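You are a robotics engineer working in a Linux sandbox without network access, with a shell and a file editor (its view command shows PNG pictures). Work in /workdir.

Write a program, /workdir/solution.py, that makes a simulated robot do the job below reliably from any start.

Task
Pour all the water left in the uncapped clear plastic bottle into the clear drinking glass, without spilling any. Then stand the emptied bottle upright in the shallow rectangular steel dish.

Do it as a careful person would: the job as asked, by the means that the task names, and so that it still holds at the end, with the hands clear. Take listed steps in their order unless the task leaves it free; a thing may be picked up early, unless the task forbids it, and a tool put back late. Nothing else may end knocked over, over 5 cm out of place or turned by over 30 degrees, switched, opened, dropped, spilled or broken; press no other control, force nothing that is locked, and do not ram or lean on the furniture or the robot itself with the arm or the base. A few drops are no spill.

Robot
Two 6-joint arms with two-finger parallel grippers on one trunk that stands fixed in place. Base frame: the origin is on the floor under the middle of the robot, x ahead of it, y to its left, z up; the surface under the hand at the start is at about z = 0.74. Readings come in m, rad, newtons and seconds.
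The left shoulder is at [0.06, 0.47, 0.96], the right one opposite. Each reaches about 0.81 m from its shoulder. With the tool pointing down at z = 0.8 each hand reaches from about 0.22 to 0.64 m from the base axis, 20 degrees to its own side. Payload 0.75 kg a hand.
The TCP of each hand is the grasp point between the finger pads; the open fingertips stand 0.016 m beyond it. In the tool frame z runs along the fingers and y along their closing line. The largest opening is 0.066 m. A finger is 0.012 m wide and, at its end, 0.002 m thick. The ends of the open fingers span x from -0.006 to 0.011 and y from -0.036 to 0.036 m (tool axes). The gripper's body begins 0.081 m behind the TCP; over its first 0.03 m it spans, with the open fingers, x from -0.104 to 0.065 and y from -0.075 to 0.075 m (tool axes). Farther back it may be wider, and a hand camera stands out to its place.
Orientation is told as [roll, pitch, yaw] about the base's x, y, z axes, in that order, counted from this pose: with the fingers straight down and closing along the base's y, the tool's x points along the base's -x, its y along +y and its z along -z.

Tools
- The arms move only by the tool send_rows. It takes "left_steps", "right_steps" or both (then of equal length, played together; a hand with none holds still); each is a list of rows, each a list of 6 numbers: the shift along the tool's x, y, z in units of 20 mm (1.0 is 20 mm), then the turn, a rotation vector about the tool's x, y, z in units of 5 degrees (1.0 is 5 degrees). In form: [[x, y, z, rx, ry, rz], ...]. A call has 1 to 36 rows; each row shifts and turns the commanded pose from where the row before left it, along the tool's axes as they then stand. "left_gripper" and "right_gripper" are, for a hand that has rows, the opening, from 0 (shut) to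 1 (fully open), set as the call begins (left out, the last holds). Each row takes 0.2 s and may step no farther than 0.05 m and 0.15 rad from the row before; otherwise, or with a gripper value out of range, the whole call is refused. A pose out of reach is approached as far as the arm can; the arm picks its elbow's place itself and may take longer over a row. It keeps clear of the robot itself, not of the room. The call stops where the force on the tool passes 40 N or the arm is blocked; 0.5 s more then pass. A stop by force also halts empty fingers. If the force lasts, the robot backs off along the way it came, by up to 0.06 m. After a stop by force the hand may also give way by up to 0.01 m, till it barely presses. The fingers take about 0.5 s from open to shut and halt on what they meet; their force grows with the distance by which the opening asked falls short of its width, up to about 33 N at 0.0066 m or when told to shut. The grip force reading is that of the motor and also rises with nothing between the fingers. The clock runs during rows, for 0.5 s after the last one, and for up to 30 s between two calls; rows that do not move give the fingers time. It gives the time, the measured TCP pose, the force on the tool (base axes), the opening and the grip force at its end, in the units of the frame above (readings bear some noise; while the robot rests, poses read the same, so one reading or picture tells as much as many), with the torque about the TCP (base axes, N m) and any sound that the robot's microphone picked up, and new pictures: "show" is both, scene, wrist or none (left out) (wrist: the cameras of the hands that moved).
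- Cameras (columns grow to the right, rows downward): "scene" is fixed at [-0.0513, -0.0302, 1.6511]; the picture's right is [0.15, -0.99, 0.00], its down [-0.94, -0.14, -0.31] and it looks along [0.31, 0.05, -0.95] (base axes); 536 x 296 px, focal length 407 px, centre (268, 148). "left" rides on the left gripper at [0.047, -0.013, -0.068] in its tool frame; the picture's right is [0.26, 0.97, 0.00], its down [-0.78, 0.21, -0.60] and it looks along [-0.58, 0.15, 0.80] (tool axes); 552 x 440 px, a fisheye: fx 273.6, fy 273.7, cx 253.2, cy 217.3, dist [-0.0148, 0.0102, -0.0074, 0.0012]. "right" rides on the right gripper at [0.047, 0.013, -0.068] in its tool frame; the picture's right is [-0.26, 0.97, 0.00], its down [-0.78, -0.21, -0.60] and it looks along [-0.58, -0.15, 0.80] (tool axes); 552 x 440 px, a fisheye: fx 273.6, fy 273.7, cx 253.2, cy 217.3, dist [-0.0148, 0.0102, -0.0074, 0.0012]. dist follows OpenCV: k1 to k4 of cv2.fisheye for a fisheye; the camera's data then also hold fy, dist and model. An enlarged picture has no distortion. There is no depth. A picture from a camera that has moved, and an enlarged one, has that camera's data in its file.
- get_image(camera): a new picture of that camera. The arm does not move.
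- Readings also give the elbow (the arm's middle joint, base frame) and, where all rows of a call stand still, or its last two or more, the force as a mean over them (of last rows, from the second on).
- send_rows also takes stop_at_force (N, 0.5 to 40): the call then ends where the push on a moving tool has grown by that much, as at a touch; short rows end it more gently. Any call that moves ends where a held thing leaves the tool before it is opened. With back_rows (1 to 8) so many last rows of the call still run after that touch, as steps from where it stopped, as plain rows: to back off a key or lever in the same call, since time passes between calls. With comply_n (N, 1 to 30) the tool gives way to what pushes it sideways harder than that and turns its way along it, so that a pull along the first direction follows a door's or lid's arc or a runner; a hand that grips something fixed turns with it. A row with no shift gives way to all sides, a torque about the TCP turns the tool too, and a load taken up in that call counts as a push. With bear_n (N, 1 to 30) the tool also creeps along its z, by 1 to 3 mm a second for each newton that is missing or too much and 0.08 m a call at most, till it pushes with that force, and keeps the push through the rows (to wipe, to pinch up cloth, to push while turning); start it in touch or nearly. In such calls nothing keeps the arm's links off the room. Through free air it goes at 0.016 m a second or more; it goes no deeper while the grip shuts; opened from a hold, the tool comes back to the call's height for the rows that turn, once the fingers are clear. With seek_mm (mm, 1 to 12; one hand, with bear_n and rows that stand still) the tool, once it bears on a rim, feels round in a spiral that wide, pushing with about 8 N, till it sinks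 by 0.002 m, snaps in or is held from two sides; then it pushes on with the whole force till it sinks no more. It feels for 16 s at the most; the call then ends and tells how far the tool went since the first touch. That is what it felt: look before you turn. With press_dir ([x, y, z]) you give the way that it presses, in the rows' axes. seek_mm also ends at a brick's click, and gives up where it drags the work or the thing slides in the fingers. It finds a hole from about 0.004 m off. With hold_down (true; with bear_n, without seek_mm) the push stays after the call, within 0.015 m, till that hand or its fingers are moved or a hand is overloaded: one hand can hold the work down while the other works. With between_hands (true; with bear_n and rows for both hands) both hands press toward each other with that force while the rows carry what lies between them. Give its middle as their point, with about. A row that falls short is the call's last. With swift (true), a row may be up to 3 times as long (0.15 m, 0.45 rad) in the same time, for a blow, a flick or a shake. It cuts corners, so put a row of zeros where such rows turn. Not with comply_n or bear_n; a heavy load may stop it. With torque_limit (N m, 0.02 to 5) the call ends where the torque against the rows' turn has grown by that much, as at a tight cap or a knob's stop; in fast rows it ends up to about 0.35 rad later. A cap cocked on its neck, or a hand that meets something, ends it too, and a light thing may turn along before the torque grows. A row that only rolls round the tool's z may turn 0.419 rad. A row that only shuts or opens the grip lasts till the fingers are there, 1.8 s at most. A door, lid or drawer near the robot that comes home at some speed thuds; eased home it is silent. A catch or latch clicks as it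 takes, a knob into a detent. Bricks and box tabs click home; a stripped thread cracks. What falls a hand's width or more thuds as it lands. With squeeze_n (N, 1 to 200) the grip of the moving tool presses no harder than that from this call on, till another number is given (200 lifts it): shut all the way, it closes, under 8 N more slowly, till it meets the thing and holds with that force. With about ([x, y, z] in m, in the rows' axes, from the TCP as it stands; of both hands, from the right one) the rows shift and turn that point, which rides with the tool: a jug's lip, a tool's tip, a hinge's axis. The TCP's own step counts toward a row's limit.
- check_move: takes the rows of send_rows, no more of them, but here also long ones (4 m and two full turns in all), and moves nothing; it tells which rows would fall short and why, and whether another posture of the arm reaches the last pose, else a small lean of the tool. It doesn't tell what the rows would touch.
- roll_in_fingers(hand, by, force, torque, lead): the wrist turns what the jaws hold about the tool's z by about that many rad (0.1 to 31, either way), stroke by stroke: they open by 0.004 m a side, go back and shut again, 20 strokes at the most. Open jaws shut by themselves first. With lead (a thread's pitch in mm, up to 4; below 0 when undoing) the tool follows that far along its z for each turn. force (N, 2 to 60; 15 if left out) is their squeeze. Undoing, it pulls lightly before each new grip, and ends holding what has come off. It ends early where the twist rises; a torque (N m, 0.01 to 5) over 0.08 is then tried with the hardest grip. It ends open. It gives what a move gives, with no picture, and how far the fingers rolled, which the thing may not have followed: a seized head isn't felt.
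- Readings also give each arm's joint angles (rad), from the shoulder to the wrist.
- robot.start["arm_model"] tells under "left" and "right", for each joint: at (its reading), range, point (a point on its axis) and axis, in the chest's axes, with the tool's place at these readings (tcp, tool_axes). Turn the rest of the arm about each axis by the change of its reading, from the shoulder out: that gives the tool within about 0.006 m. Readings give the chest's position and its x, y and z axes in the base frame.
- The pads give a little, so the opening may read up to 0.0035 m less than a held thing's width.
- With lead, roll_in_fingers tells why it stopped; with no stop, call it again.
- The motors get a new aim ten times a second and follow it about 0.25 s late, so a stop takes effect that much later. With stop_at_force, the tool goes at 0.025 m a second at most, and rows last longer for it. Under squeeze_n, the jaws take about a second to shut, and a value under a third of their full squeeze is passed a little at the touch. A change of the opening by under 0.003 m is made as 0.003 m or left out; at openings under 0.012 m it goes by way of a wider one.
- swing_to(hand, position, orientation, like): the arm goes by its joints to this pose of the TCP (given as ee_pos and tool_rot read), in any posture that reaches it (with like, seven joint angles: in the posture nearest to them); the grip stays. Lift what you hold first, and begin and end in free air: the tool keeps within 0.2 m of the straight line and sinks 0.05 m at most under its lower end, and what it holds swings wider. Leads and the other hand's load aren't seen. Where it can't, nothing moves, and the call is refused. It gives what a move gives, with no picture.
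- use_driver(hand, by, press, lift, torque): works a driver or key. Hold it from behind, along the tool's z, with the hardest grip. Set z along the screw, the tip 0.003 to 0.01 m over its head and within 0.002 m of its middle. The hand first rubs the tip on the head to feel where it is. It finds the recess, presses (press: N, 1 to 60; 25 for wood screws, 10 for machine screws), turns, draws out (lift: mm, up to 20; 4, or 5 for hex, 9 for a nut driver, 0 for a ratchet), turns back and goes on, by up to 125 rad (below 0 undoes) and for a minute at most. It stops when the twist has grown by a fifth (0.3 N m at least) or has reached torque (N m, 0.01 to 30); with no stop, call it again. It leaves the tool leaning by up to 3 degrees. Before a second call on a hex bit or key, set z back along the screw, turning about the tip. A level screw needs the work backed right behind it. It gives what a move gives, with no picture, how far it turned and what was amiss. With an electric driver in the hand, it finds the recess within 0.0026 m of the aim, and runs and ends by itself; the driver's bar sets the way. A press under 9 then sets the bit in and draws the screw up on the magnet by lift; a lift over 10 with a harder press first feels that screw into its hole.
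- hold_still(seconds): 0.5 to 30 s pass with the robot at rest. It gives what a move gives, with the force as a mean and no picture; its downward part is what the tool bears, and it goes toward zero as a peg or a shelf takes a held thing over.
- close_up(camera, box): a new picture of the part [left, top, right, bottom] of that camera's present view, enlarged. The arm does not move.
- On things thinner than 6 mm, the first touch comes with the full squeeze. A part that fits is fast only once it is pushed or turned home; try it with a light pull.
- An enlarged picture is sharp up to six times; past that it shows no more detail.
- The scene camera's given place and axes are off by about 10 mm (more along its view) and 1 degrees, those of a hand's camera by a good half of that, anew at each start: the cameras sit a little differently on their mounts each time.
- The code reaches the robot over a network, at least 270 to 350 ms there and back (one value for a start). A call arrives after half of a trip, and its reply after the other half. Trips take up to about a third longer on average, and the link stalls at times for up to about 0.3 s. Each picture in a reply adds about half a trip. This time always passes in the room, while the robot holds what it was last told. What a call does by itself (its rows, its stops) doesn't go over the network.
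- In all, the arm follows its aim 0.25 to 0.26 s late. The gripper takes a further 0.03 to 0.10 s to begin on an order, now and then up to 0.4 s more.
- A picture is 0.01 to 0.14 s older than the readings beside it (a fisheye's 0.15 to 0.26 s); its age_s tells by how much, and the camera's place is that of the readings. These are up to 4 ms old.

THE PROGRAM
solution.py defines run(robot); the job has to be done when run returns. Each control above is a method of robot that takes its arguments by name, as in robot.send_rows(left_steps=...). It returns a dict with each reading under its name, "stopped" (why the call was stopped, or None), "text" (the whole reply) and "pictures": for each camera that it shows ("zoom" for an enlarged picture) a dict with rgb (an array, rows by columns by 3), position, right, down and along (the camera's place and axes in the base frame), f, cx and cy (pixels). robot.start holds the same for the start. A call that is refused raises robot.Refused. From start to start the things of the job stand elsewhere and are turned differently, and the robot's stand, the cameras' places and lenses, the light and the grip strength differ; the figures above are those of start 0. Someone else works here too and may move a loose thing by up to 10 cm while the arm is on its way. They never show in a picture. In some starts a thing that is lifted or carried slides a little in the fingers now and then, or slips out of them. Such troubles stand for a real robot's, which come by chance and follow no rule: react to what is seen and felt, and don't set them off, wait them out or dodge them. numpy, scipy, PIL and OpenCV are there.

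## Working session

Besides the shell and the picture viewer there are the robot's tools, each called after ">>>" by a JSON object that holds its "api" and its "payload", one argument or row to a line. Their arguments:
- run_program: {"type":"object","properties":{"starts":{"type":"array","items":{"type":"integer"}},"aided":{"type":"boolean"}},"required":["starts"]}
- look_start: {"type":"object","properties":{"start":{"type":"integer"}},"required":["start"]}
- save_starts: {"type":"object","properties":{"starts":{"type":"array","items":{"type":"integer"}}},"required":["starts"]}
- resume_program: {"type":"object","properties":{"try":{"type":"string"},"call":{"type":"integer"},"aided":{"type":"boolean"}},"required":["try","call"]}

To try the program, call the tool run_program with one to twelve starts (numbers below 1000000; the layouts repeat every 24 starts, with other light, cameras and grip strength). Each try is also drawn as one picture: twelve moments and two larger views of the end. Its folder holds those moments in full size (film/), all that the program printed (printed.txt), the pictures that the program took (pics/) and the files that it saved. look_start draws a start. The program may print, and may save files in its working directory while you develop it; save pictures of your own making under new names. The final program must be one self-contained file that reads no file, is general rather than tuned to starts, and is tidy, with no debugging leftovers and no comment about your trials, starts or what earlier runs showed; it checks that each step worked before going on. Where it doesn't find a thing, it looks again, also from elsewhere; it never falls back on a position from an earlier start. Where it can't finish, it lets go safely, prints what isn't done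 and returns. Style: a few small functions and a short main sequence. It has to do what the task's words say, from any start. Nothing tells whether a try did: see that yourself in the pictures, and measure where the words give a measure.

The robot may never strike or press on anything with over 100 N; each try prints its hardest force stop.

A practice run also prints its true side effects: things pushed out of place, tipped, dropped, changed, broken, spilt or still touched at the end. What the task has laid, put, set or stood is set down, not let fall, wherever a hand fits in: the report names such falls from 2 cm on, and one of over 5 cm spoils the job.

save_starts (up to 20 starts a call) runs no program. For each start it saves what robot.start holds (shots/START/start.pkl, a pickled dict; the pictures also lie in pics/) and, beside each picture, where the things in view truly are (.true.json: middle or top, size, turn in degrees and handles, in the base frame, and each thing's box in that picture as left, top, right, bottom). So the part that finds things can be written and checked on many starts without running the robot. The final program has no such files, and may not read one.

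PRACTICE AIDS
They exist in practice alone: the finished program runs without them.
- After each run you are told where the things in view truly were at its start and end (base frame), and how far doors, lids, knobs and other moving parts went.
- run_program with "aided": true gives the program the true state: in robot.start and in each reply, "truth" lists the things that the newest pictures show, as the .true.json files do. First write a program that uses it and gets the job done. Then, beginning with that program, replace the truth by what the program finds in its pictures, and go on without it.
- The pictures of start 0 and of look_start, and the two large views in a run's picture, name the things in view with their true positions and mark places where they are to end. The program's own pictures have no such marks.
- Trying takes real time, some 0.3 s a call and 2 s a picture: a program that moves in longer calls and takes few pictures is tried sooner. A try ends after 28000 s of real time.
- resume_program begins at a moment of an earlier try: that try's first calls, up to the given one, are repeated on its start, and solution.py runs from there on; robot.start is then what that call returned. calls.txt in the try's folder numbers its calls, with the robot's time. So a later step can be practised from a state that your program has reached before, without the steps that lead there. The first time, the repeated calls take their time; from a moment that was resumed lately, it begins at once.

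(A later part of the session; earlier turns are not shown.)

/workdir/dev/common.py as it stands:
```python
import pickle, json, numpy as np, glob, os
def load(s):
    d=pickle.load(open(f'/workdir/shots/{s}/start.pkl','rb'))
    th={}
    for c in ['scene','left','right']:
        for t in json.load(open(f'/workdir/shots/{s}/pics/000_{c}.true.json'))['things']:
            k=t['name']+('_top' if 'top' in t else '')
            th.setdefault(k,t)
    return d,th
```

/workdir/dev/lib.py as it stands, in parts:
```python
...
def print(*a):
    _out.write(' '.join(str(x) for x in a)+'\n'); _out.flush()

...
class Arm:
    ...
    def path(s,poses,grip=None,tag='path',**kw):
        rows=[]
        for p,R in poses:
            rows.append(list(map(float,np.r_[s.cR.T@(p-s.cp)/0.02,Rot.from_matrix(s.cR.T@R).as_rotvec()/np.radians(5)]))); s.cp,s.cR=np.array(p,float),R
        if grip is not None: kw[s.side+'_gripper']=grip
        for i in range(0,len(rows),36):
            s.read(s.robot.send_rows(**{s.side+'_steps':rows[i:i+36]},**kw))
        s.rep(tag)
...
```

View /workdir/dev/w.png

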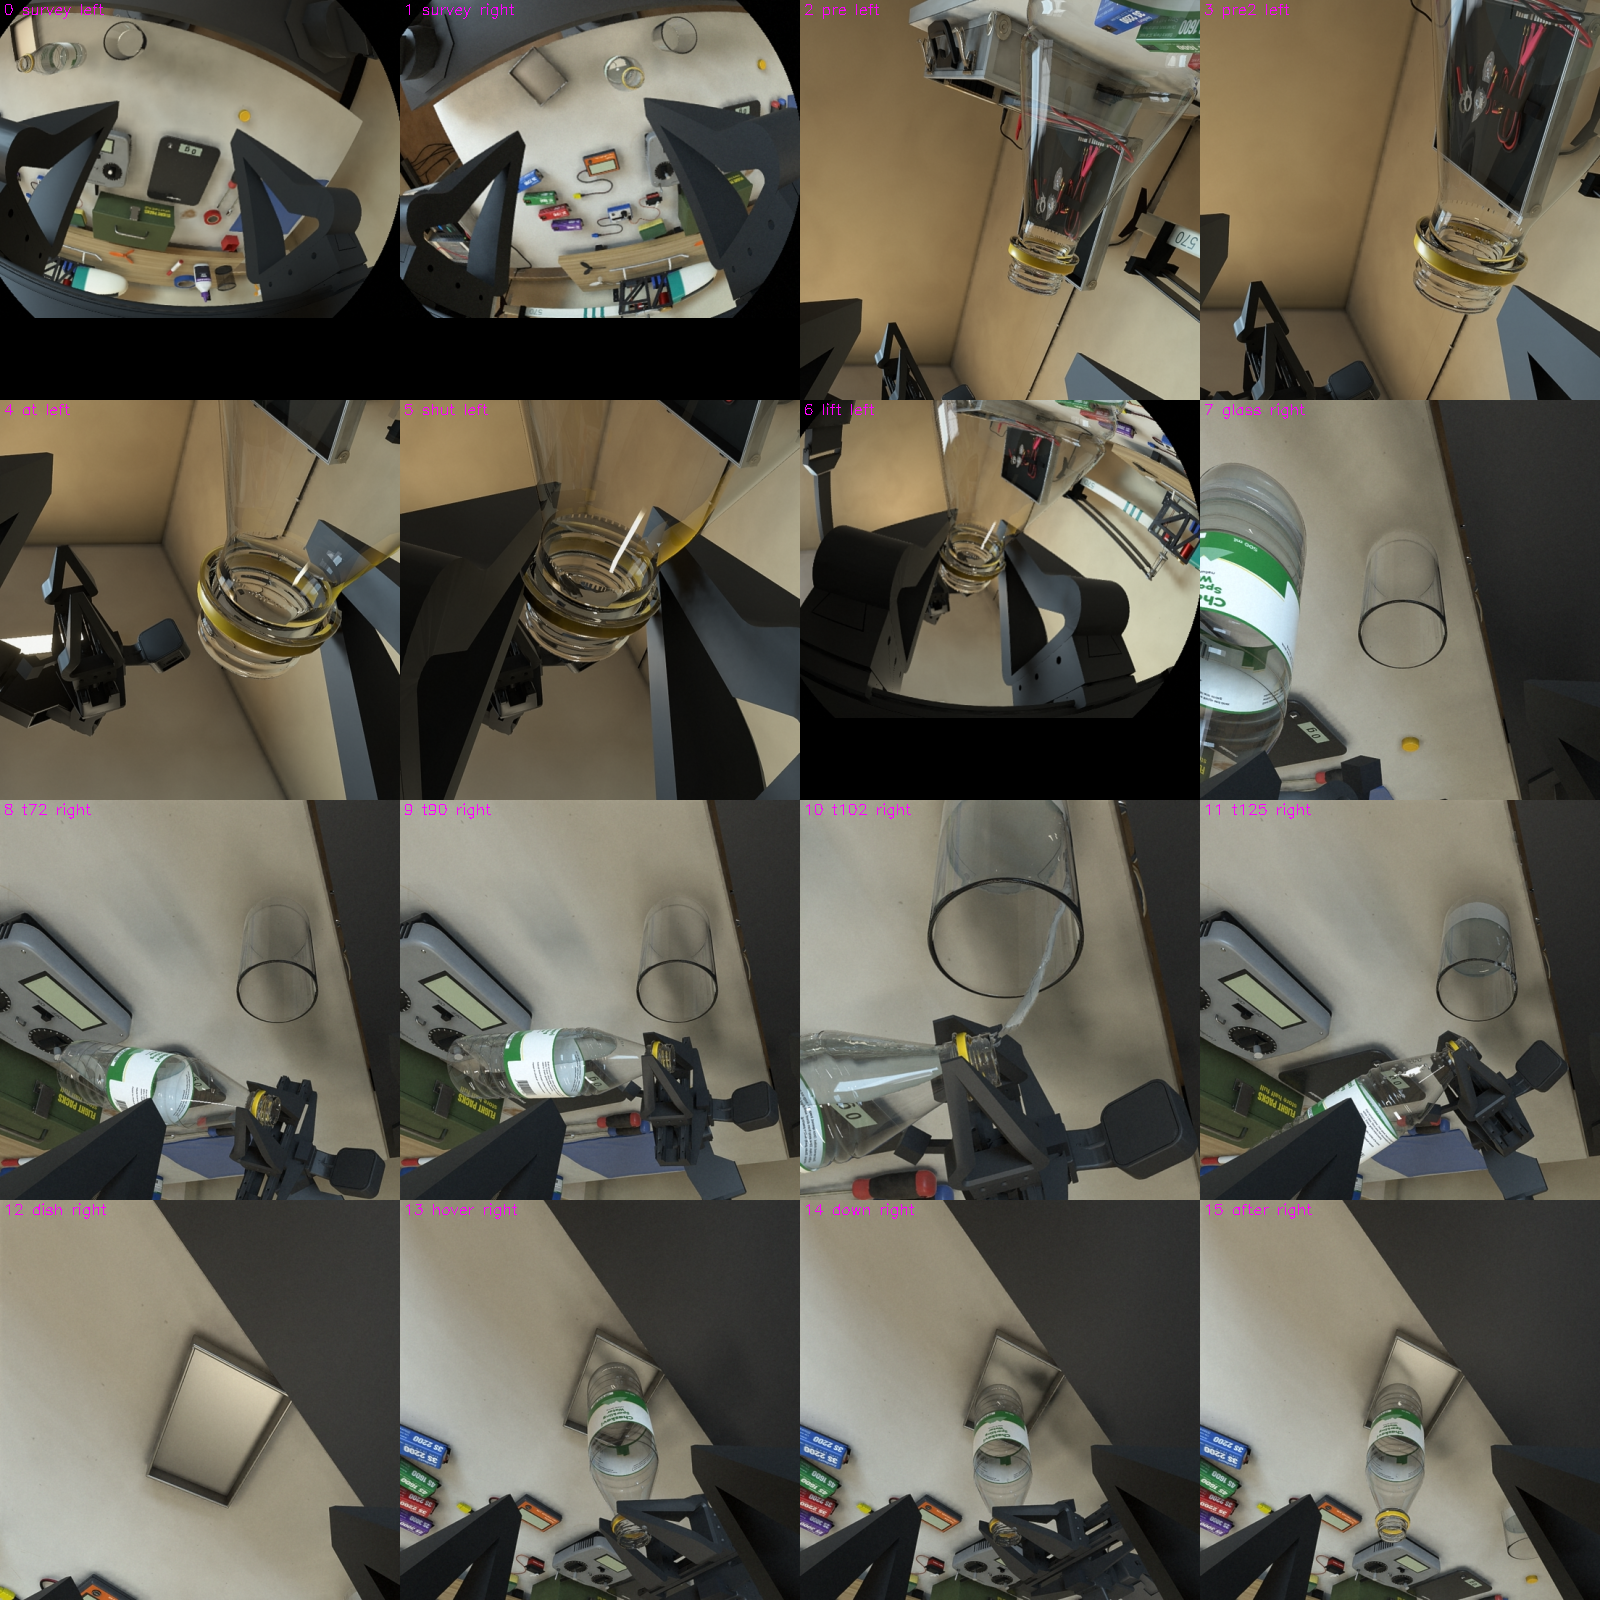

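```bash
cd /workdir/dev; python -c "
from common import *
np.set_printoptions(precision=3,suppress=True,linewidth=200)
for s in range(26):
    d,th=load(s)
    P=[np.array(th[k]['centre'][:2]) if k in th else np.full(2,np.nan) for k in ('water bottle','tumbler','steel parts dish')]
    print(s,*P,'L',np.array([np.linalg.norm(p-[0.06,0.47]) for p in P]),'R',np.array([np.linalg.norm(p-[0.06,-0.47]) for p in P]), th['steel parts dish'].get('yaw'), d['chest position'],d['left_ee_pos'],d['right_ee_pos'])
d,th=load(0); print(d['arm_model']['left']); print(th['water bottle'],th['tumbler'],th['steel parts dish']); print(list(th))
import pickle
L=pickle.load(open('/workdir/runs/005_start6/log.pkl','rb')); print([t for t in L[9]['truth'] if t['name'] in('water bottle','tumbler')]); print({k:v for k,v in L[9]['pic'].items() if k!='rgb'})
"; tail -30 ../runs/005_start6/printed.txt; ls ../runs/005_start6
```

```text
0 [0.234 0.071] [0.38  0.137] [ 0.256 -0.107] L [0.435 0.462 0.609] R [0.568 0.686 0.413] -5.0 [-0.0, 0.0001, 0.96] [0.2629, 0.1236, 1.0956] [0.3393, -0.1005, 1.037]
1 [0.285 0.097] [0.365 0.346] [ 0.464 -0.115] L [0.436 0.329 0.711] R [0.61  0.871 0.538] -53.0 [0.0001, 0.0, 0.96] [0.3786, 0.2612, 1.0389] [0.287, -0.0447, 1.0832]
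2 [0.299 0.05 ] [0.374 0.336] [ 0.282 -0.091] L [0.483 0.341 0.603] R [0.572 0.865 0.439] 16.0 [-0.0, -0.0001, 0.96] [0.3376, 0.2472, 1.087] [0.2897, -0.0134, 1.0369]
3 [0.405 0.115] [0.337 0.29 ] [ 0.295 -0.092] L [0.495 0.33  0.609] R [0.679 0.809 0.445] -60.0 [0.0001, 0.0001, 0.96] [0.2939, 0.1988, 1.1407] [0.3475, -0.0686, 1.0365]
4 [ 0.284 -0.064] [0.326 0.22 ] [ 0.461 -0.149] L [0.579 0.365 0.738] R [0.464 0.739 0.514] -125.0 [-0.0, 0.0001, 0.9601] [0.3674, 0.2006, 1.0381] [0.3372, -0.1081, 1.0372]
5 [0.345 0.07 ] [0.412 0.368] [ 0.293 -0.1  ] L [0.491 0.366 0.616] R [0.611 0.909 0.437] 161.0 [-0.0001, 0.0, 0.9601] [0.2889, 0.2056, 1.1084] [0.2895, -0.0213, 1.0367]
6 [ 0.3   -0.057] [0.249 0.08 ] [ 0.258 -0.24 ] L [0.579 0.433 0.737] R [0.478 0.582 0.303] -157.0 [0.0001, -0.0002, 0.9598] [0.2842, 0.0581, 1.0741] [0.3086, -0.2831, 1.1645]
7 [0.325 0.094] [0.467 0.166] [ 0.447 -0.113] L [0.46  0.508 0.7  ] R [0.623 0.755 0.527] -36.0 [-0.0001, -0.0, 0.96] [0.3876, 0.2473, 1.0383] [0.3386, -0.1042, 1.0368]
8 [ 0.251 -0.052] [0.376 0.183] [ 0.423 -0.14 ] L [0.556 0.427 0.71 ] R [0.46  0.725 0.491] -79.0 [-0.0, 0.0001, 0.9602] [0.3156, 0.161, 1.0937] [0.3137, -0.1646, 1.1149]
9 [0.274 0.013] [0.405 0.105] [ 0.285 -0.162] L [0.505 0.502 0.671] R [0.528 0.671 0.381] -104.0 [-0.0003, -0.0002, 0.96] [0.3245, 0.1426, 1.0373] [0.37, -0.1948, 1.0381]
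10 [0.504 0.051] [0.339 0.272] [ 0.342 -0.166] L [0.61  0.342 0.696] R [0.685 0.793 0.415] 13.0 [0.0001, 0.0002, 0.9601] [0.3, 0.1886, 1.0948] [0.3454, -0.0787, 1.0358]
11 [0.344 0.044] [0.407 0.161] [ 0.425 -0.112] L [0.512 0.465 0.687] R [0.587 0.72  0.511] 130.0 [-0.0003, 0.0, 0.9602] [0.3034, 0.1832, 1.1017] [0.3435, -0.0861, 1.0366]
12 [0.402 0.102] [0.276 0.354] [ 0.312 -0.212] L [0.502 0.245 0.727] R [0.666 0.852 0.361] 64.0 [0.0001, 0.0, 0.96] [0.3533, 0.2242, 1.0788] [0.3444, -0.0814, 1.037]
13 [0.405 0.047] [0.265 0.296] [ 0.366 -0.239] L [0.546 0.269 0.772] R [0.622 0.793 0.383] 12.0 [-0.0, -0.0001, 0.9599] [0.3525, 0.2255, 1.0607] [0.3435, -0.0869, 1.0371]
14 [0.304 0.041] [0.228 0.185] [ 0.345 -0.14 ] L [0.494 0.331 0.673] R [0.566 0.676 0.436] -113.0 [-0.0, 0.0001, 0.9601] [0.3581, 0.217, 1.0706] [0.2705, -0.1046, 1.0673]
15 [ 0.367 -0.015] [0.325 0.175] [ 0.318 -0.184] L [0.574 0.397 0.703] R [0.549 0.697 0.385] -160.0 [0.0002, 0.0, 0.9601] [0.3374, 0.1077, 1.0367] [0.3224, -0.1467, 1.0385]
16 [0.341 0.068] [0.407 0.363] [ 0.307 -0.188] L [0.49  0.363 0.703] R [0.607 0.902 0.375] -13.0 [-0.0001, 0.0001, 0.96] [0.3245, 0.2646, 1.1053] [0.3506, -0.0501, 1.0364]
17 [0.256 0.033] [0.333 0.296] [ 0.305 -0.235] L [0.479 0.324 0.746] R [0.54  0.813 0.339] -104.0 [-0.0001, -0.0001, 0.9598] [0.294, 0.1981, 1.0959] [0.3442, -0.084, 1.0369]
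18 [0.236 0.021] [0.317 0.312] [ 0.299 -0.213] L [0.482 0.302 0.724] R [0.522 0.823 0.351] 46.0 [-0.0001, 0.0003, 0.9601] [0.3099, 0.1724, 1.1194] [0.2724, -0.1003, 1.0673]
19 [ 0.432 -0.005] [0.392 0.144] [ 0.426 -0.25 ] L [0.603 0.465 0.808] R [0.595 0.698 0.427] 172.0 [-0.0, -0.0001, 0.96] [0.3274, 0.1359, 1.0381] [0.3259, -0.1382, 1.038]
20 [0.291 0.116] [0.247 0.224] [ 0.365 -0.207] L [0.423 0.309 0.743] R [0.63  0.719 0.403] -180.0 [-0.0, 0.0, 0.9601] [0.2599, 0.1289, 1.1078] [0.3479, -0.0674, 1.0362]
21 [0.24  0.005] [0.341 0.289] [ 0.338 -0.235] L [0.499 0.334 0.758] R [0.508 0.809 0.364] -176.0 [-0.0001, -0.0001, 0.9599] [0.3142, 0.1635, 1.0917] [0.3428, -0.0898, 1.0373]
22 [ 0.384 -0.024] [0.291 0.174] [ 0.29  -0.159] L [0.591 0.375 0.67 ] R [0.551 0.684 0.387] -111.0 [-0.0001, -0.0002, 0.9599] [0.3698, 0.1968, 1.0381] [0.2694, -0.108, 1.0886]
23 [0.439 0.084] [0.422 0.262] [ 0.423 -0.057] L [0.541 0.418 0.64 ] R [0.671 0.817 0.55 ] 16.0 [-0.0001, -0.0001, 0.9602] [0.3061, 0.1796, 1.0943] [0.3459, -0.0759, 1.0371]
24 [0.234 0.071] [0.38  0.137] [ 0.256 -0.107] L [0.435 0.462 0.609] R [0.568 0.686 0.413] -5.0 [-0.0, 0.0, 0.96] [0.3593, 0.2155, 1.0656] [0.3404, -0.097, 1.0369]
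25 [0.285 0.097] [0.365 0.346] [ 0.464 -0.115] L [0.436 0.329 0.711] R [0.61  0.871 0.538] -53.0 [0.0001, -0.0001, 0.9599] [0.3345, 0.2516, 1.1063] [0.2899, -0.0113, 1.0369]
{'at': [1.04144, 0.16476, 0.0, 1.24075, 0.0, 1.74899, 1.04074], 'range': [[-3.05433, 3.05433], [-1.81514, 1.22173], [0.0, 0.0], [0.03491, 3.10669], [-3.05433, 3.05433], [-1.8326, 2.19911], [-3.05433, 3.05433]], 'point': [[0.06, 0.47, -0.0481], [0.06, 0.47, 0.0], [0.06, 0.47, 0.0], [0.1145, 0.3768, 0.2862], [0.2141, 0.2066, 0.3191], [0.264, 0.1214, 0.3355], [0.2633, 0.1226, 0.2308]], 'axis': [[0.0, 0.0, -1.0], [0.8631, 0.505, 0.0], [0.0, 0.0, 0.0], [0.8631, 0.505, 0.0], [-0.4982, 0.8513, -0.1645], [0.8631, 0.505, 0.0], [0.0065, -0.0112, 0.9999]], 'slides': [False, False, False, False, False, False, False], 'tcp': [0.2627, 0.1237, 0.1358], 'tool_axes': [[-1.0, -0.0002, 0.0057], [-0.0001, 0.9999, 0.0112], [-0.0057, 0.0112, -0.9999]]}
{'name': 'water bottle', 'centre': [0.234, 0.071, 0.846], 'size': [0.064, 0.064, 0.213], 'yaw': 26.0, 'tilt': 0, 'foot_top_z': [0.74, 0.953], 'box': [215, 111, 249, 164]} {'name': 'tumbler', 'centre': [0.38, 0.137, 0.786], 'size': [0.08, 0.078, 0.092], 'yaw': 155.0, 'tilt': 0, 'foot_top_z': [0.74, 0.832], 'box': [197, 61, 233, 106]} {'name': 'steel parts dish', 'centre': [0.256, -0.107, 0.75], 'size': [0.12, 0.09, 0.02], 'yaw': -5.0, 'tilt': 0, 'foot_top_z': [0.74, 0.76], 'box': [288, 123, 336, 178]}
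['water bottle', 'tumbler', 'steel parts dish_top', 'steel parts dish', 'cell checker', 'elevator stick', 'aileron gimbal', 'checker lead', 'radio transmitter', 'three-cell battery pack', 'kitchen scale tare button', 'checker plug', 'rudder gimbal']
[{'name': 'water bottle', 'centre': [0.359, 0.063, 0.896], 'size': [0.064, 0.064, 0.213], 'yaw': -97.0, 'tilt': 86, 'foot_top_z': [0.844, 0.948]}, {'name': 'tumbler', 'centre': [0.249, 0.08, 0.786], 'size': [0.08, 0.078, 0.092], 'yaw': 6.0, 'tilt': 0, 'foot_top_z': [0.74, 0.832]}]
{'position': array([ 0.161, -0.179,  1.093]), 'right': array([-0.945,  0.328,  0.002]), 'down': array([0.123, 0.351, 0.928]), 'along': array([ 0.304,  0.877, -0.372]), 'f': 492.4, 'cx': 377.3, 'cy': 479.4, 'age_s': 0.2}
   snap 5 shut left ([0.285, -0.065, 0.848], 4, [0.739, 0.957])
l lift     t=27.6 p=[ 0.3042 -0.063   0.9549] err=[  1.   1. -29.] w=0.0234 stop=None ([0.284, -0.065, 0.871], 3, 0.762) [0.249, 0.08] [0.258, -0.24] []
   snap 6 lift left ([0.284, -0.065, 0.871], 4, [0.762, 0.979])
l lift2    t=30.1 p=[ 0.3035 -0.0623  0.9908] err=[ -0.   1. -33.] w=0.0234 stop=None ([0.284, -0.064, 0.907], 4, 0.798) [0.249, 0.08] [0.258, -0.24] []
l lift3    t=32.4 p=[ 0.3045 -0.0661  1.0508] err=[  1.  -3. -33.] w=0.0234 stop=None ([0.287, -0.067, 0.967], 4, 0.858) [0.249, 0.08] [0.258, -0.24] []
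r observe  t=35.2 p=[ 0.1868 -0.1057  1.0604] err=[  1.   1. -11.] w=0.066 stop=None ([0.287, -0.067, 0.968], 4, 0.859) [0.249, 0.08] [0.258, -0.24] []
   snap 7 glass right ([0.287, -0.067, 0.968], 4, [0.859, 1.077])
l over     t=38.4 p=[0.2659 0.0754 1.0416] err=[  2.  -3. -15.] w=0.0234 stop=None ([0.245, 0.078, 0.951], 3, 0.843) [0.249, 0.08] [0.258, -0.24] []
l t72      t=42.9 p=[0.2885 0.0765 0.9552] err=[-2. -0. -3.] w=0.0231 stop=None ([0.35, 0.063, 0.927], 71, 0.85) [0.249, 0.08] [0.258, -0.24] []
   snap 8 t72 right ([0.35, 0.063, 0.926], 71, [0.85, 1.003])
l t90      t=46.5 p=[0.2898 0.0787 0.9004] err=[-2.  2. -5.] w=0.0225 stop=None ([0.359, 0.063, 0.896], 86, 0.844) [0.249, 0.08] [0.258, -0.24] []
   snap 9 t90 right ([0.359, 0.063, 0.896], 86, [0.844, 0.948])
l t102     t=51.6 p=[0.2906 0.0782 0.8996] err=[-1.  2. -5.] w=0.0225 stop=None ([0.358, 0.063, 0.916], 99, 0.855) [0.249, 0.08] [0.258, -0.24] []
   snap 10 t102 right ([0.358, 0.063, 0.916], 99, [0.855, 0.977])
l t125     t=58.9 p=[0.2865 0.077  0.8992] err=[-0.  0. -6.] w=0.0216 stop=None ([0.343, 0.063, 0.953], 123, 0.857) [0.249, 0.08] [0.258, -0.24] []
   snap 11 t125 right ([0.343, 0.063, 0.953], 123, [0.857, 1.049])
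l t0       t=65.3 p=[0.266  0.0769 1.0433] err=[  2.  -2. -14.] w=0.0216 stop=None ([0.242, 0.078, 0.946], 1, 0.839) [0.249, 0.08] [0.258, -0.24] []
r observe  t=67.6 p=[ 0.1801 -0.3305  1.0396] err=[ 1.  2. -1.] w=0.066 stop=None ([0.242, 0.078, 0.946], 1, 0.839) [0.249, 0.08] [0.258, -0.24] []
   snap 12 dish right ([0.242, 0.078, 0.946], 1, [0.839, 1.053])
l over     t=72.3 p=[ 0.2592 -0.2387  1.0487] err=[  1.   1. -14.] w=0.0216 stop=None ([0.241, -0.243, 0.957], 3, 0.849) [0.249, 0.08] [0.258, -0.24] []
l hover    t=74.2 p=[ 0.2598 -0.2401  0.9705] err=[ 2. -0. -7.] w=0.0215 stop=None ([0.24, -0.245, 0.879], 3, 0.77) [0.249, 0.08] [0.258, -0.24] []
l settle   t=75.3 p=[ 0.2581 -0.2397  0.9669] err=[ 2.  0. -7.] w=0.0215 stop=None ([0.238, -0.246, 0.876], 4, 0.766) [0.249, 0.08] [0.258, -0.24] []
   snap 13 hover right ([0.238, -0.246, 0.875], 4, [0.766, 0.985])
l corr     t=77.7 p=[ 0.2974 -0.2271  0.9636] err=[ -1.  -0. -11.] w=0.0215 stop=None ([0.276, -0.234, 0.871], 4, 0.762) [0.249, 0.08] [0.258, -0.24] []
l down     t=79.8 p=[ 0.2973 -0.2267  0.943 ] err=[-1.  0. -2.] w=0.0216 stop=None ([0.276, -0.234, 0.851], 4, 0.741) [0.249, 0.08] [0.258, -0.24] []
   snap 14 down right ([0.276, -0.234, 0.851], 4, [0.741, 0.96])
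l open     t=82.2 p=[ 0.2972 -0.226   0.9334] err=[ -2.   1. -11.] w=0.066 stop=None ([0.279, -0.239, 0.85], 1, 0.743) [0.249, 0.08] [0.258, -0.24] []
l back     t=83.9 p=[ 0.2793 -0.1602  0.9299] err=[ -1.  -1. -35.] w=0.066 stop=None ([0.279, -0.24, 0.849], 0, 0.743) [0.249, 0.08] [0.258, -0.24] []
l up       t=86.2 p=[ 0.2805 -0.1613  1.0562] err=[  0.  -2. -38.] w=0.066 stop=None ([0.279, -0.24, 0.849], 0, 0.743) [0.249, 0.08] [0.258, -0.24] []
   snap 15 after right ([0.279, -0.24, 0.849], 0, [0.743, 0.956])
calls.txt
film
film.png
log.pkl
moves.pkl
pics
printed.txt
solution.py
```

```bash
mkdir -p /workdir/dev/v1 && cd /workdir/dev/v1 && cat > a_base.py <<'EOF'
"""Pour the bottle's water into the glass, then stand the bottle in the dish.

One hand holds the bottle from the side, just under its neck, and pours by
rolling the wrist. The other hand is the eye: its camera measures the bottle
against the glass or the dish, which cancels the errors of the arms' readings.
"""
from collections import namedtuple

import cv2
import numpy as np
from scipy.spatial.transform import Rotation

UP = np.array([0.0, 0.0, 1.0])
FINGERS_DOWN = np.diag([-1.0, 1.0, -1.0])
TABLE = 0.74
STAND_EDGE = 0.19       # the robot's own stand ends before this x
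GRIP = 0.18             # height of the grip above the bottle's foot
NECK = 0.033            # from the grip to the mouth
CARRY = 1.09            # grip height at which the foot clears the glass
LEVEL_POSTURE = [0.9, 0.3, 2.1, 0.0, -0.8, 0.0]
LOOK_POSTURE = [0.9, 0.2, 1.3, 0.0, 1.2, 0.0]

Pose = namedtuple("Pose", "p R")


class Failed(Exception):
    """A step could not be done."""


# ---------------------------------------------------------------- geometry

def unit(vector):
    return vector / np.linalg.norm(vector)


def turn(vector):
    """Rotation matrix of a rotation vector."""
    return cv2.Rodrigues(np.asarray(vector, float))[0]


def turn_of(matrix):
    return Rotation.from_matrix(matrix).as_rotvec()


def turn_between(a, b):
    """The least rotation that takes the unit vector a to b."""
    return turn(np.cross(a, b) / np.sinc(np.arccos(np.clip(a @ b, -1, 1)) / np.pi))


def at_height(point, z):
    return np.array([point[0], point[1], z])


def level(heading):
    """Tool axes with level fingers and the camera underneath."""
    ahead = np.array([np.cos(heading), np.sin(heading), 0.0])
    return np.column_stack([-UP, np.cross(UP, ahead), ahead])


def camera_axes(picture):
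    return np.column_stack([picture[key] for key in ("right", "down", "along")])


def project(picture, points):
    """Pixels of base-frame points, as complex numbers column + i * row."""
    local = (points - picture["position"]) @ camera_axes(picture)
    across = local[..., 0] + 1j * local[..., 1]
    if "dist" in picture:
        angle = np.arctan2(abs(across), local[..., 2])
        bend = np.polyval([*picture["dist"][::-1], 1.0], angle ** 2)
        across *= angle * bend / (abs(across) + 1e-9)
    else:
        across /= np.maximum(local[..., 2], 1e-3)
    return picture["f"] * across + complex(picture["cx"], picture["cy"])


EOF
cat > b_arm.py <<'EOF'
# ---------------------------------------------------------------- the arms

class Arm:
    """One arm, moved along joint paths with its friction lag made up for."""

    def __init__(self, robot, side):
        self.robot, self.side = robot, side
        self.inward = -1 if side == "left" else 1
        model, chest = robot.start["arm_model"][side], robot.start["chest position"]
        moving = np.ptp(model["range"], axis=1) > 0
        self.zero, self.limits, self.axes, self.points = (
            np.array(model[key])[moving] for key in ("at", "range", "axis", "point"))
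        self.points += chest
        self.tool = Pose(np.add(model["tcp"], chest),
                         turn(turn_of(np.transpose(model["tool_axes"]))))
        self.moving = moving
        self.lag = np.zeros((2, 6))
        self.rising = np.zeros(6, int)
        self.read(robot.start)
        picture = robot.start["pictures"][side]
        self.mount = Pose(self.R.T @ (picture["position"] - self.p),
                          turn(turn_of(self.R.T @ camera_axes(picture))))

    def read(self, reply):
        self.p = np.array(reply[self.side + "_ee_pos"])
        angles = reply[self.side + "_tool_rot"]
        self.R = Rotation.from_euler("xyz", angles).as_matrix() @ FINGERS_DOWN
        self.q = np.array(reply[self.side + "_joint angles"])[self.moving]
        self.width = reply[self.side + "_width"]

    def forward(self, q):
        """The tool's pose at the joint angles q, and each joint's point and axis."""
        R, shift, joints = np.eye(3), np.zeros(3), []
        for angle, point, axis in zip(q - self.zero, self.points, self.axes):
            joints.append((R @ point + shift, R @ axis))
            step = turn(unit(axis) * angle)
            shift, R = shift + R @ (point - step @ point), R @ step
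        return Pose(R @ self.tool.p + shift, R @ self.tool.R), np.array(joints)

    def solve(self, pose, q):
        """Joint angles near q that reach the pose, or None."""
        for _ in range(40):
            now, joints = self.forward(q)
            miss = np.r_[pose.p - now.p, 0.2 * turn_of(pose.R @ now.R.T)]
            if np.linalg.norm(miss) < 1e-4:
                return np.array(q)
            points, axes = joints[:, 0], joints[:, 1]
            J = np.hstack([np.cross(axes, now.p - points), 0.2 * axes])
            step = J @ np.linalg.solve(J.T @ J + 1e-5 * np.eye(6), miss)
            q = np.clip(q + step * min(1, 0.4 / abs(step).max()), *self.limits.T)
        return None

    def ease(self, poses, q):
        """How far (rad) the poses keep from joint limits, singularities and the stand."""
        least = 0.4
        for pose in poses:
            q = self.solve(pose, q)
            if q is None:
                return -1.0
            wrist = self.forward(q)[1][4, 0]
            housing = pose.p + pose.R @ [-0.1, 0.0, -0.1]
            least = min(least, *(q - self.limits[:, 0]), *(self.limits[:, 1] - q), abs(q[4]),
                        5 * (np.linalg.norm((wrist - self.points[0])[:2]) - 0.17),
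                        5 * max(housing[0] - STAND_EDGE + 0.04, housing[2] - 0.84))
        return least

    def swing(self, pose, posture):
        """Go to a pose through free air, changing posture if need be."""
        q = self.solve(pose, posture)
        if q is None:
            raise Failed(f"the {self.side} arm can't reach a place it needs")
        like = np.zeros(len(self.moving))
        like[self.moving] = q
        self.rising = (q > self.q).astype(int)
        self.sent = self.forward(q + self.lag[self.rising, range(6)])[0]
        angles = Rotation.from_matrix(self.sent.R @ FINGERS_DOWN).as_euler("xyz")
        self.read(self.robot.swing_to(hand=self.side, position=self.sent.p.tolist(),
                                      orientation=angles.tolist(), like=like.tolist()))
        self.learn_lag()

    def learn_lag(self):
        sent, reached = self.solve(self.sent, self.q), self.solve(Pose(self.p, self.R), self.q)
        if sent is not None and reached is not None and abs(self.q[4]) > 0.2:
            self.lag[self.rising, range(6)] = np.clip(sent - reached, -0.06, 0.06)

    def send(self, poses, **options):
        """Command the poses, one a row. False if the robot stopped on the way."""
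        rows = []
        for pose in poses:
            row = np.r_[self.sent.R.T @ (pose.p - self.sent.p) / 0.02,
                        turn_of(self.sent.R.T @ pose.R) / np.radians(5)]
            parts = int(max(np.linalg.norm(row[:3]) / 2.4, np.linalg.norm(row[3:]) / 1.6)) + 1
            for k in range(parts):
                back = turn(-row[3:] * np.radians(5) * k / parts)
                rows.append((np.r_[back @ row[:3], row[3:]] / parts).tolist())
            self.sent = pose
        for first in range(0, len(rows), 36):
            reply = self.robot.send_rows(**{self.side + "_steps": rows[first:first + 36]}, **options)
            self.read(reply)
            if reply["stopped"]:
                self.sent = Pose(self.p, self.R)
                return False
        return True

    def follow(self, poses, touching=False):
        """Pass through the poses, leading each joint by its lag in the way it turns."""
        q, led = self.solve(Pose(self.p, self.R), self.q), []
        last = q = self.q if q is None else q
        for pose in poses:
            q = self.solve(pose, q)
            if q is None:
                raise Failed(f"the {self.side} arm can't reach a place it needs")
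            moved = abs(q - last) > 0.002
            self.rising = np.where(moved, q > last, self.rising)
            last = np.where(moved, q, last)
            led.append(self.forward(q + self.lag[self.rising, range(6)])[0])
        done = self.send(led + led[-1:])
        if done and not touching:
            self.learn_lag()
        return done

    def move(self, p, R, step=0.02, touching=False):
        """Go straight to a pose, by at most step (m) a row."""
        twist = turn_of(R @ self.R.T)
        count = int(max(np.linalg.norm(p - self.p), 0.25 * np.linalg.norm(twist)) / step) + 1
        return self.follow([Pose(self.p + (p - self.p) * k, turn(twist * k) @ self.R)
                            for k in np.linspace(0, 1, count + 1)[1:]], touching)

    def fingers(self, opening):
        self.send([self.sent] * 4, **{self.side + "_gripper": opening})

    def aim(self, point, bearing, elevation, distance):
        """The tool pose that shows the point in the part of the picture the fingers leave free."""
        sight = turn(UP * bearing) @ [np.cos(elevation), 0.0, -np.sin(elevation)]
        right = unit(np.cross(UP, sight))
        view = np.column_stack([right, np.cross(sight, right), sight])
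        R = view @ turn([-np.radians(27), 0, 0]) @ self.mount.R.T
        return Pose(point - distance * sight - R @ self.mount.p, R)

    def look(self):
        return self.robot.get_image(camera=self.side)["pictures"][self.side]

    def zoom(self, points):
        """An enlarged picture of what lies round the points."""
        lens, axes = self.robot.start["pictures"][self.side], self.R @ self.mount.R
        pixels = project({**lens, "position": self.p + self.R @ self.mount.p,
                          **dict(zip(("right", "down", "along"), axes.T))}, points)
        corners = np.column_stack([pixels.real, pixels.imag])
        size = np.array(lens["rgb"].shape[1::-1])
        low = np.clip(corners.min(axis=0) - 12, 0, size - 41)
        high = np.clip(corners.max(axis=0) + 12, low + 40, size - 1)
        box = [int(value) for value in (*low, *high)]
        return self.robot.close_up(camera=self.side, box=box)["pictures"]["zoom"]


EOF
cat > plan_test.py <<'EOF'
import sys,time; sys.path.insert(0,'..')
exec(open('a_base.py').read()+open('b_arm.py').read())
from common import load
np.set_printoptions(precision=2,suppress=True,linewidth=220)
class Rb: pass
def best_heading(hand, point, poses_for):
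    away = point - hand.points[0]
    radial = np.arctan2(away[1], away[0])
    turns = np.radians(np.arange(0, 131, 10))
    eases = [hand.ease(poses_for(level(radial + hand.inward * t)), LEVEL_POSTURE) for t in turns]
    best = np.argmax(eases - 0.02 * turns)
    return radial + hand.inward * turns[best], eases[best], np.degrees(turns[best])
def pick_poses(p,R): return [Pose(at_height(p,z)-back*R[:,2],R) for back,z in ((0.11,CARRY),(0.11,TABLE+GRIP),(0,TABLE+GRIP),(0,CARRY))]
def pour_pose(hand,rim,R,tilt):
    out=-hand.inward*R[:,1]; axis=np.cos(tilt)*UP-np.sin(tilt)*out
    return Pose(rim+0.015*out+(0.065+0.22*max(np.cos(tilt),0))*UP-NECK*axis, turn(np.cross(out,UP)*tilt)@R)
for s in range(24):
    d,th=load(s); r=Rb(); r.start=d; L,Rt=Arm(r,'left'),Arm(r,'right')
    b,g,di=[np.array(th[k]['centre']) for k in ('water bottle','tumbler','steel parts dish')]
    t0=time.time()
    hb=best_heading(L,b,lambda R:pick_poses(b,R)); rim=at_height(g,0.832)
    hg=best_heading(L,g,lambda R:[pour_pose(L,rim,R,t) for t in np.radians([0,50,90,120,145])])
    hd=best_heading(L,di,lambda R:pick_poses(di,R)); hb2=best_heading(Rt,b,lambda R:pick_poses(b,R)); hd2=best_heading(Rt,di,lambda R:pick_poses(di,R))
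    def line(A,p0,h0,p1,h1):
        return A.ease([Pose(at_height(p0+(p1-p0)*k,CARRY),level(h0+(h1-h0)*k)) for k in np.linspace(0,1,10)],LEVEL_POSTURE)
    f=lambda h:f"{np.degrees(h[0]):5.0f} {h[1]:5.2f} {h[2]:3.0f}|"
    print(s,f(hb),f(hg),f(hd),f(hb2),f(hd2),np.array([line(L,b,hb[0],g,hg[0]),line(L,g,hg[0],di,hd[0]),line(Rt,b,hb2[0],di,hd2[0])]),round(time.time()-t0,1),L.solve(pour_pose(L,rim,level(hg[0]),0),LEVEL_POSTURE))
EOF
python plan_test.py
```

```text
0   -96  0.29  30|   -46  0.40   0|   -71  0.40   0|    72  0.40   0|   102  0.27  40| [0.4 0.4 0.4] 0.4 [ 0.75 -0.12  2.34 -0.09 -0.65  0.07]
1   -89  0.29  30|   -62  0.30  40|   -65  0.31  10|    68  0.40   0|    61  0.40  20| [0.21 0.24 0.4 ] 0.4 [-0.26 -0.22  2.44 -1.43 -1.39  0.91]
2   -90  0.38  30|   -63  0.32  40|   -68  0.40   0|    65  0.40   0|    90  0.30  30| [0.28 0.21 0.4 ] 0.4 [-0.21 -0.18  2.41 -1.41 -1.37  0.9 ]
3   -76  0.40  30|   -73  0.30  40|   -67  0.40   0|    69  0.40  10|    88  0.32  30| [0.24 0.22 0.4 ] 0.4 [-0.07 -0.21  2.43 -1.43 -1.39  0.91]
4   -67  0.40   0|   -83  0.34  40|   -67  0.23  10|    91  0.35  30|    69  0.40  30| [0.38 0.29 0.4 ] 0.4 [ 0.19 -0.12  2.34 -1.38 -1.32  0.9 ]
5   -85  0.39  30|   -56  0.34  40|   -68  0.40   0|    62  0.40   0|    88  0.30  30| [0.38 0.27 0.4 ] 0.4 [-0.28 -0.12  2.34 -1.38 -1.32  0.9 ]
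6   -66  0.40   0|  -104  0.37  40|   -84  0.23  10|    90  0.37  30|    79 -0.06  30| [ 0.4   0.29 -0.03] 0.5 [ 0.67  0.05  2.13 -1.32 -1.23  0.92]
7   -85  0.35  30|   -37  0.40   0|   -66  0.34  10|    65  0.40   0|    63  0.40  20| [0.4  0.38 0.4 ] 0.4 [ 0.59  0.02  2.17 -0.08 -0.62  0.07]
8   -80  0.40  10|   -62  0.40  20|   -69  0.31  10|    95  0.35  30|    72  0.39  30| [0.39 0.35 0.4 ] 0.4 [ 0.41 -0.13  2.35 -0.92 -0.9   0.69]
9   -95  0.40  30|   -47  0.40   0|   -80  0.40  10|    86  0.40  20|    94  0.21  40| [0.4 0.4 0.4] 0.4 [ 0.76  0.    2.2  -0.08 -0.63  0.07]
10   -43  0.40   0|   -75  0.32  40|   -76  0.36  10|    60  0.39  10|    87  0.27  40| [0.29 0.29 0.4 ] 0.4 [ 0.   -0.18  2.4  -1.41 -1.37  0.9 ]
11   -86  0.40  30|   -42  0.40   0|   -68  0.38  10|    61  0.40   0|    74  0.40  30| [0.4 0.4 0.4] 0.4 [ 0.67 -0.11  2.33 -0.09 -0.65  0.07]
12   -77  0.40  30|   -78  0.10  50|   -80  0.26  10|    69  0.40  10|    86  0.15  40| [0.08 0.05 0.37] 0.5 [-0.41 -0.3   2.52 -1.7  -1.73  0.92]
13   -71  0.40  20|   -90  0.17  50|   -77  0.08  10|    56  0.40   0|    77  0.21  40| [0.16 0.16 0.4 ] 0.5 [-0.12 -0.25  2.47 -1.65 -1.67  0.92]
14   -90  0.39  30|  -109  0.28  50|   -75  0.40  10|    64  0.40   0|    79  0.29  30| [0.3 0.3 0.4] 0.4 [ 0.39 -0.1   2.32 -1.54 -1.53  0.92]
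15   -58  0.40   0|   -78  0.40  30|   -78  0.33  10|    66  0.40  10|    88  0.21  40| [0.37 0.37 0.4 ] 0.4 [ 0.38 -0.14  2.36 -1.18 -1.11  0.83]
16   -85  0.39  30|   -57  0.34  40|   -79  0.34  10|    62  0.40   0|    89  0.19  40| [0.36 0.33 0.4 ] 0.5 [-0.27 -0.13  2.34 -1.38 -1.33  0.9 ]
17   -96  0.37  30|   -72  0.29  40|   -81  0.19  10|    89  0.40  20|    84  0.08  40| [0.22 0.22 0.28] 0.5 [-0.09 -0.23  2.45 -1.44 -1.4   0.91]
18   -99  0.38  30|   -82  0.24  50|   -81  0.27  10|    90  0.40  20|    87  0.12  40| [0.24 0.24 0.33] 0.5 [-0.17 -0.17  2.39 -1.59 -1.59  0.92]
19   -52  0.40   0|   -44  0.40   0|   -63 -1.00   0|    51  0.40   0|    71  0.28  40| [ 0.4 -1.   0.4] 0.5 [ 0.72 -0.11  2.33 -0.09 -0.65  0.07]
20   -97  0.28  40|  -103  0.26  50|   -76  0.21  10|    68  0.40   0|    81  0.26  40| [0.26 0.26 0.4 ] 0.4 [ 0.22 -0.15  2.37 -1.57 -1.57  0.92]
21   -99  0.40  30|   -73  0.31  40|   -78  0.15  10|    99  0.40  30|    80  0.16  40| [0.26 0.25 0.39] 0.5 [-0.06 -0.2   2.42 -1.42 -1.38  0.91]
22   -57  0.40   0|   -92  0.35  40|   -80  0.40  10|    64  0.40  10|    94  0.22  40| [0.4 0.4 0.4] 0.4 [ 0.36 -0.09  2.31 -1.37 -1.31  0.9 ]
23   -66  0.40  20|   -60  0.40  30|   -55  0.40   0|    66  0.40  10|    59  0.40  10| [0.4 0.4 0.4] 0.4 [ 0.1  -0.08  2.29 -1.16 -1.08  0.82]
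```

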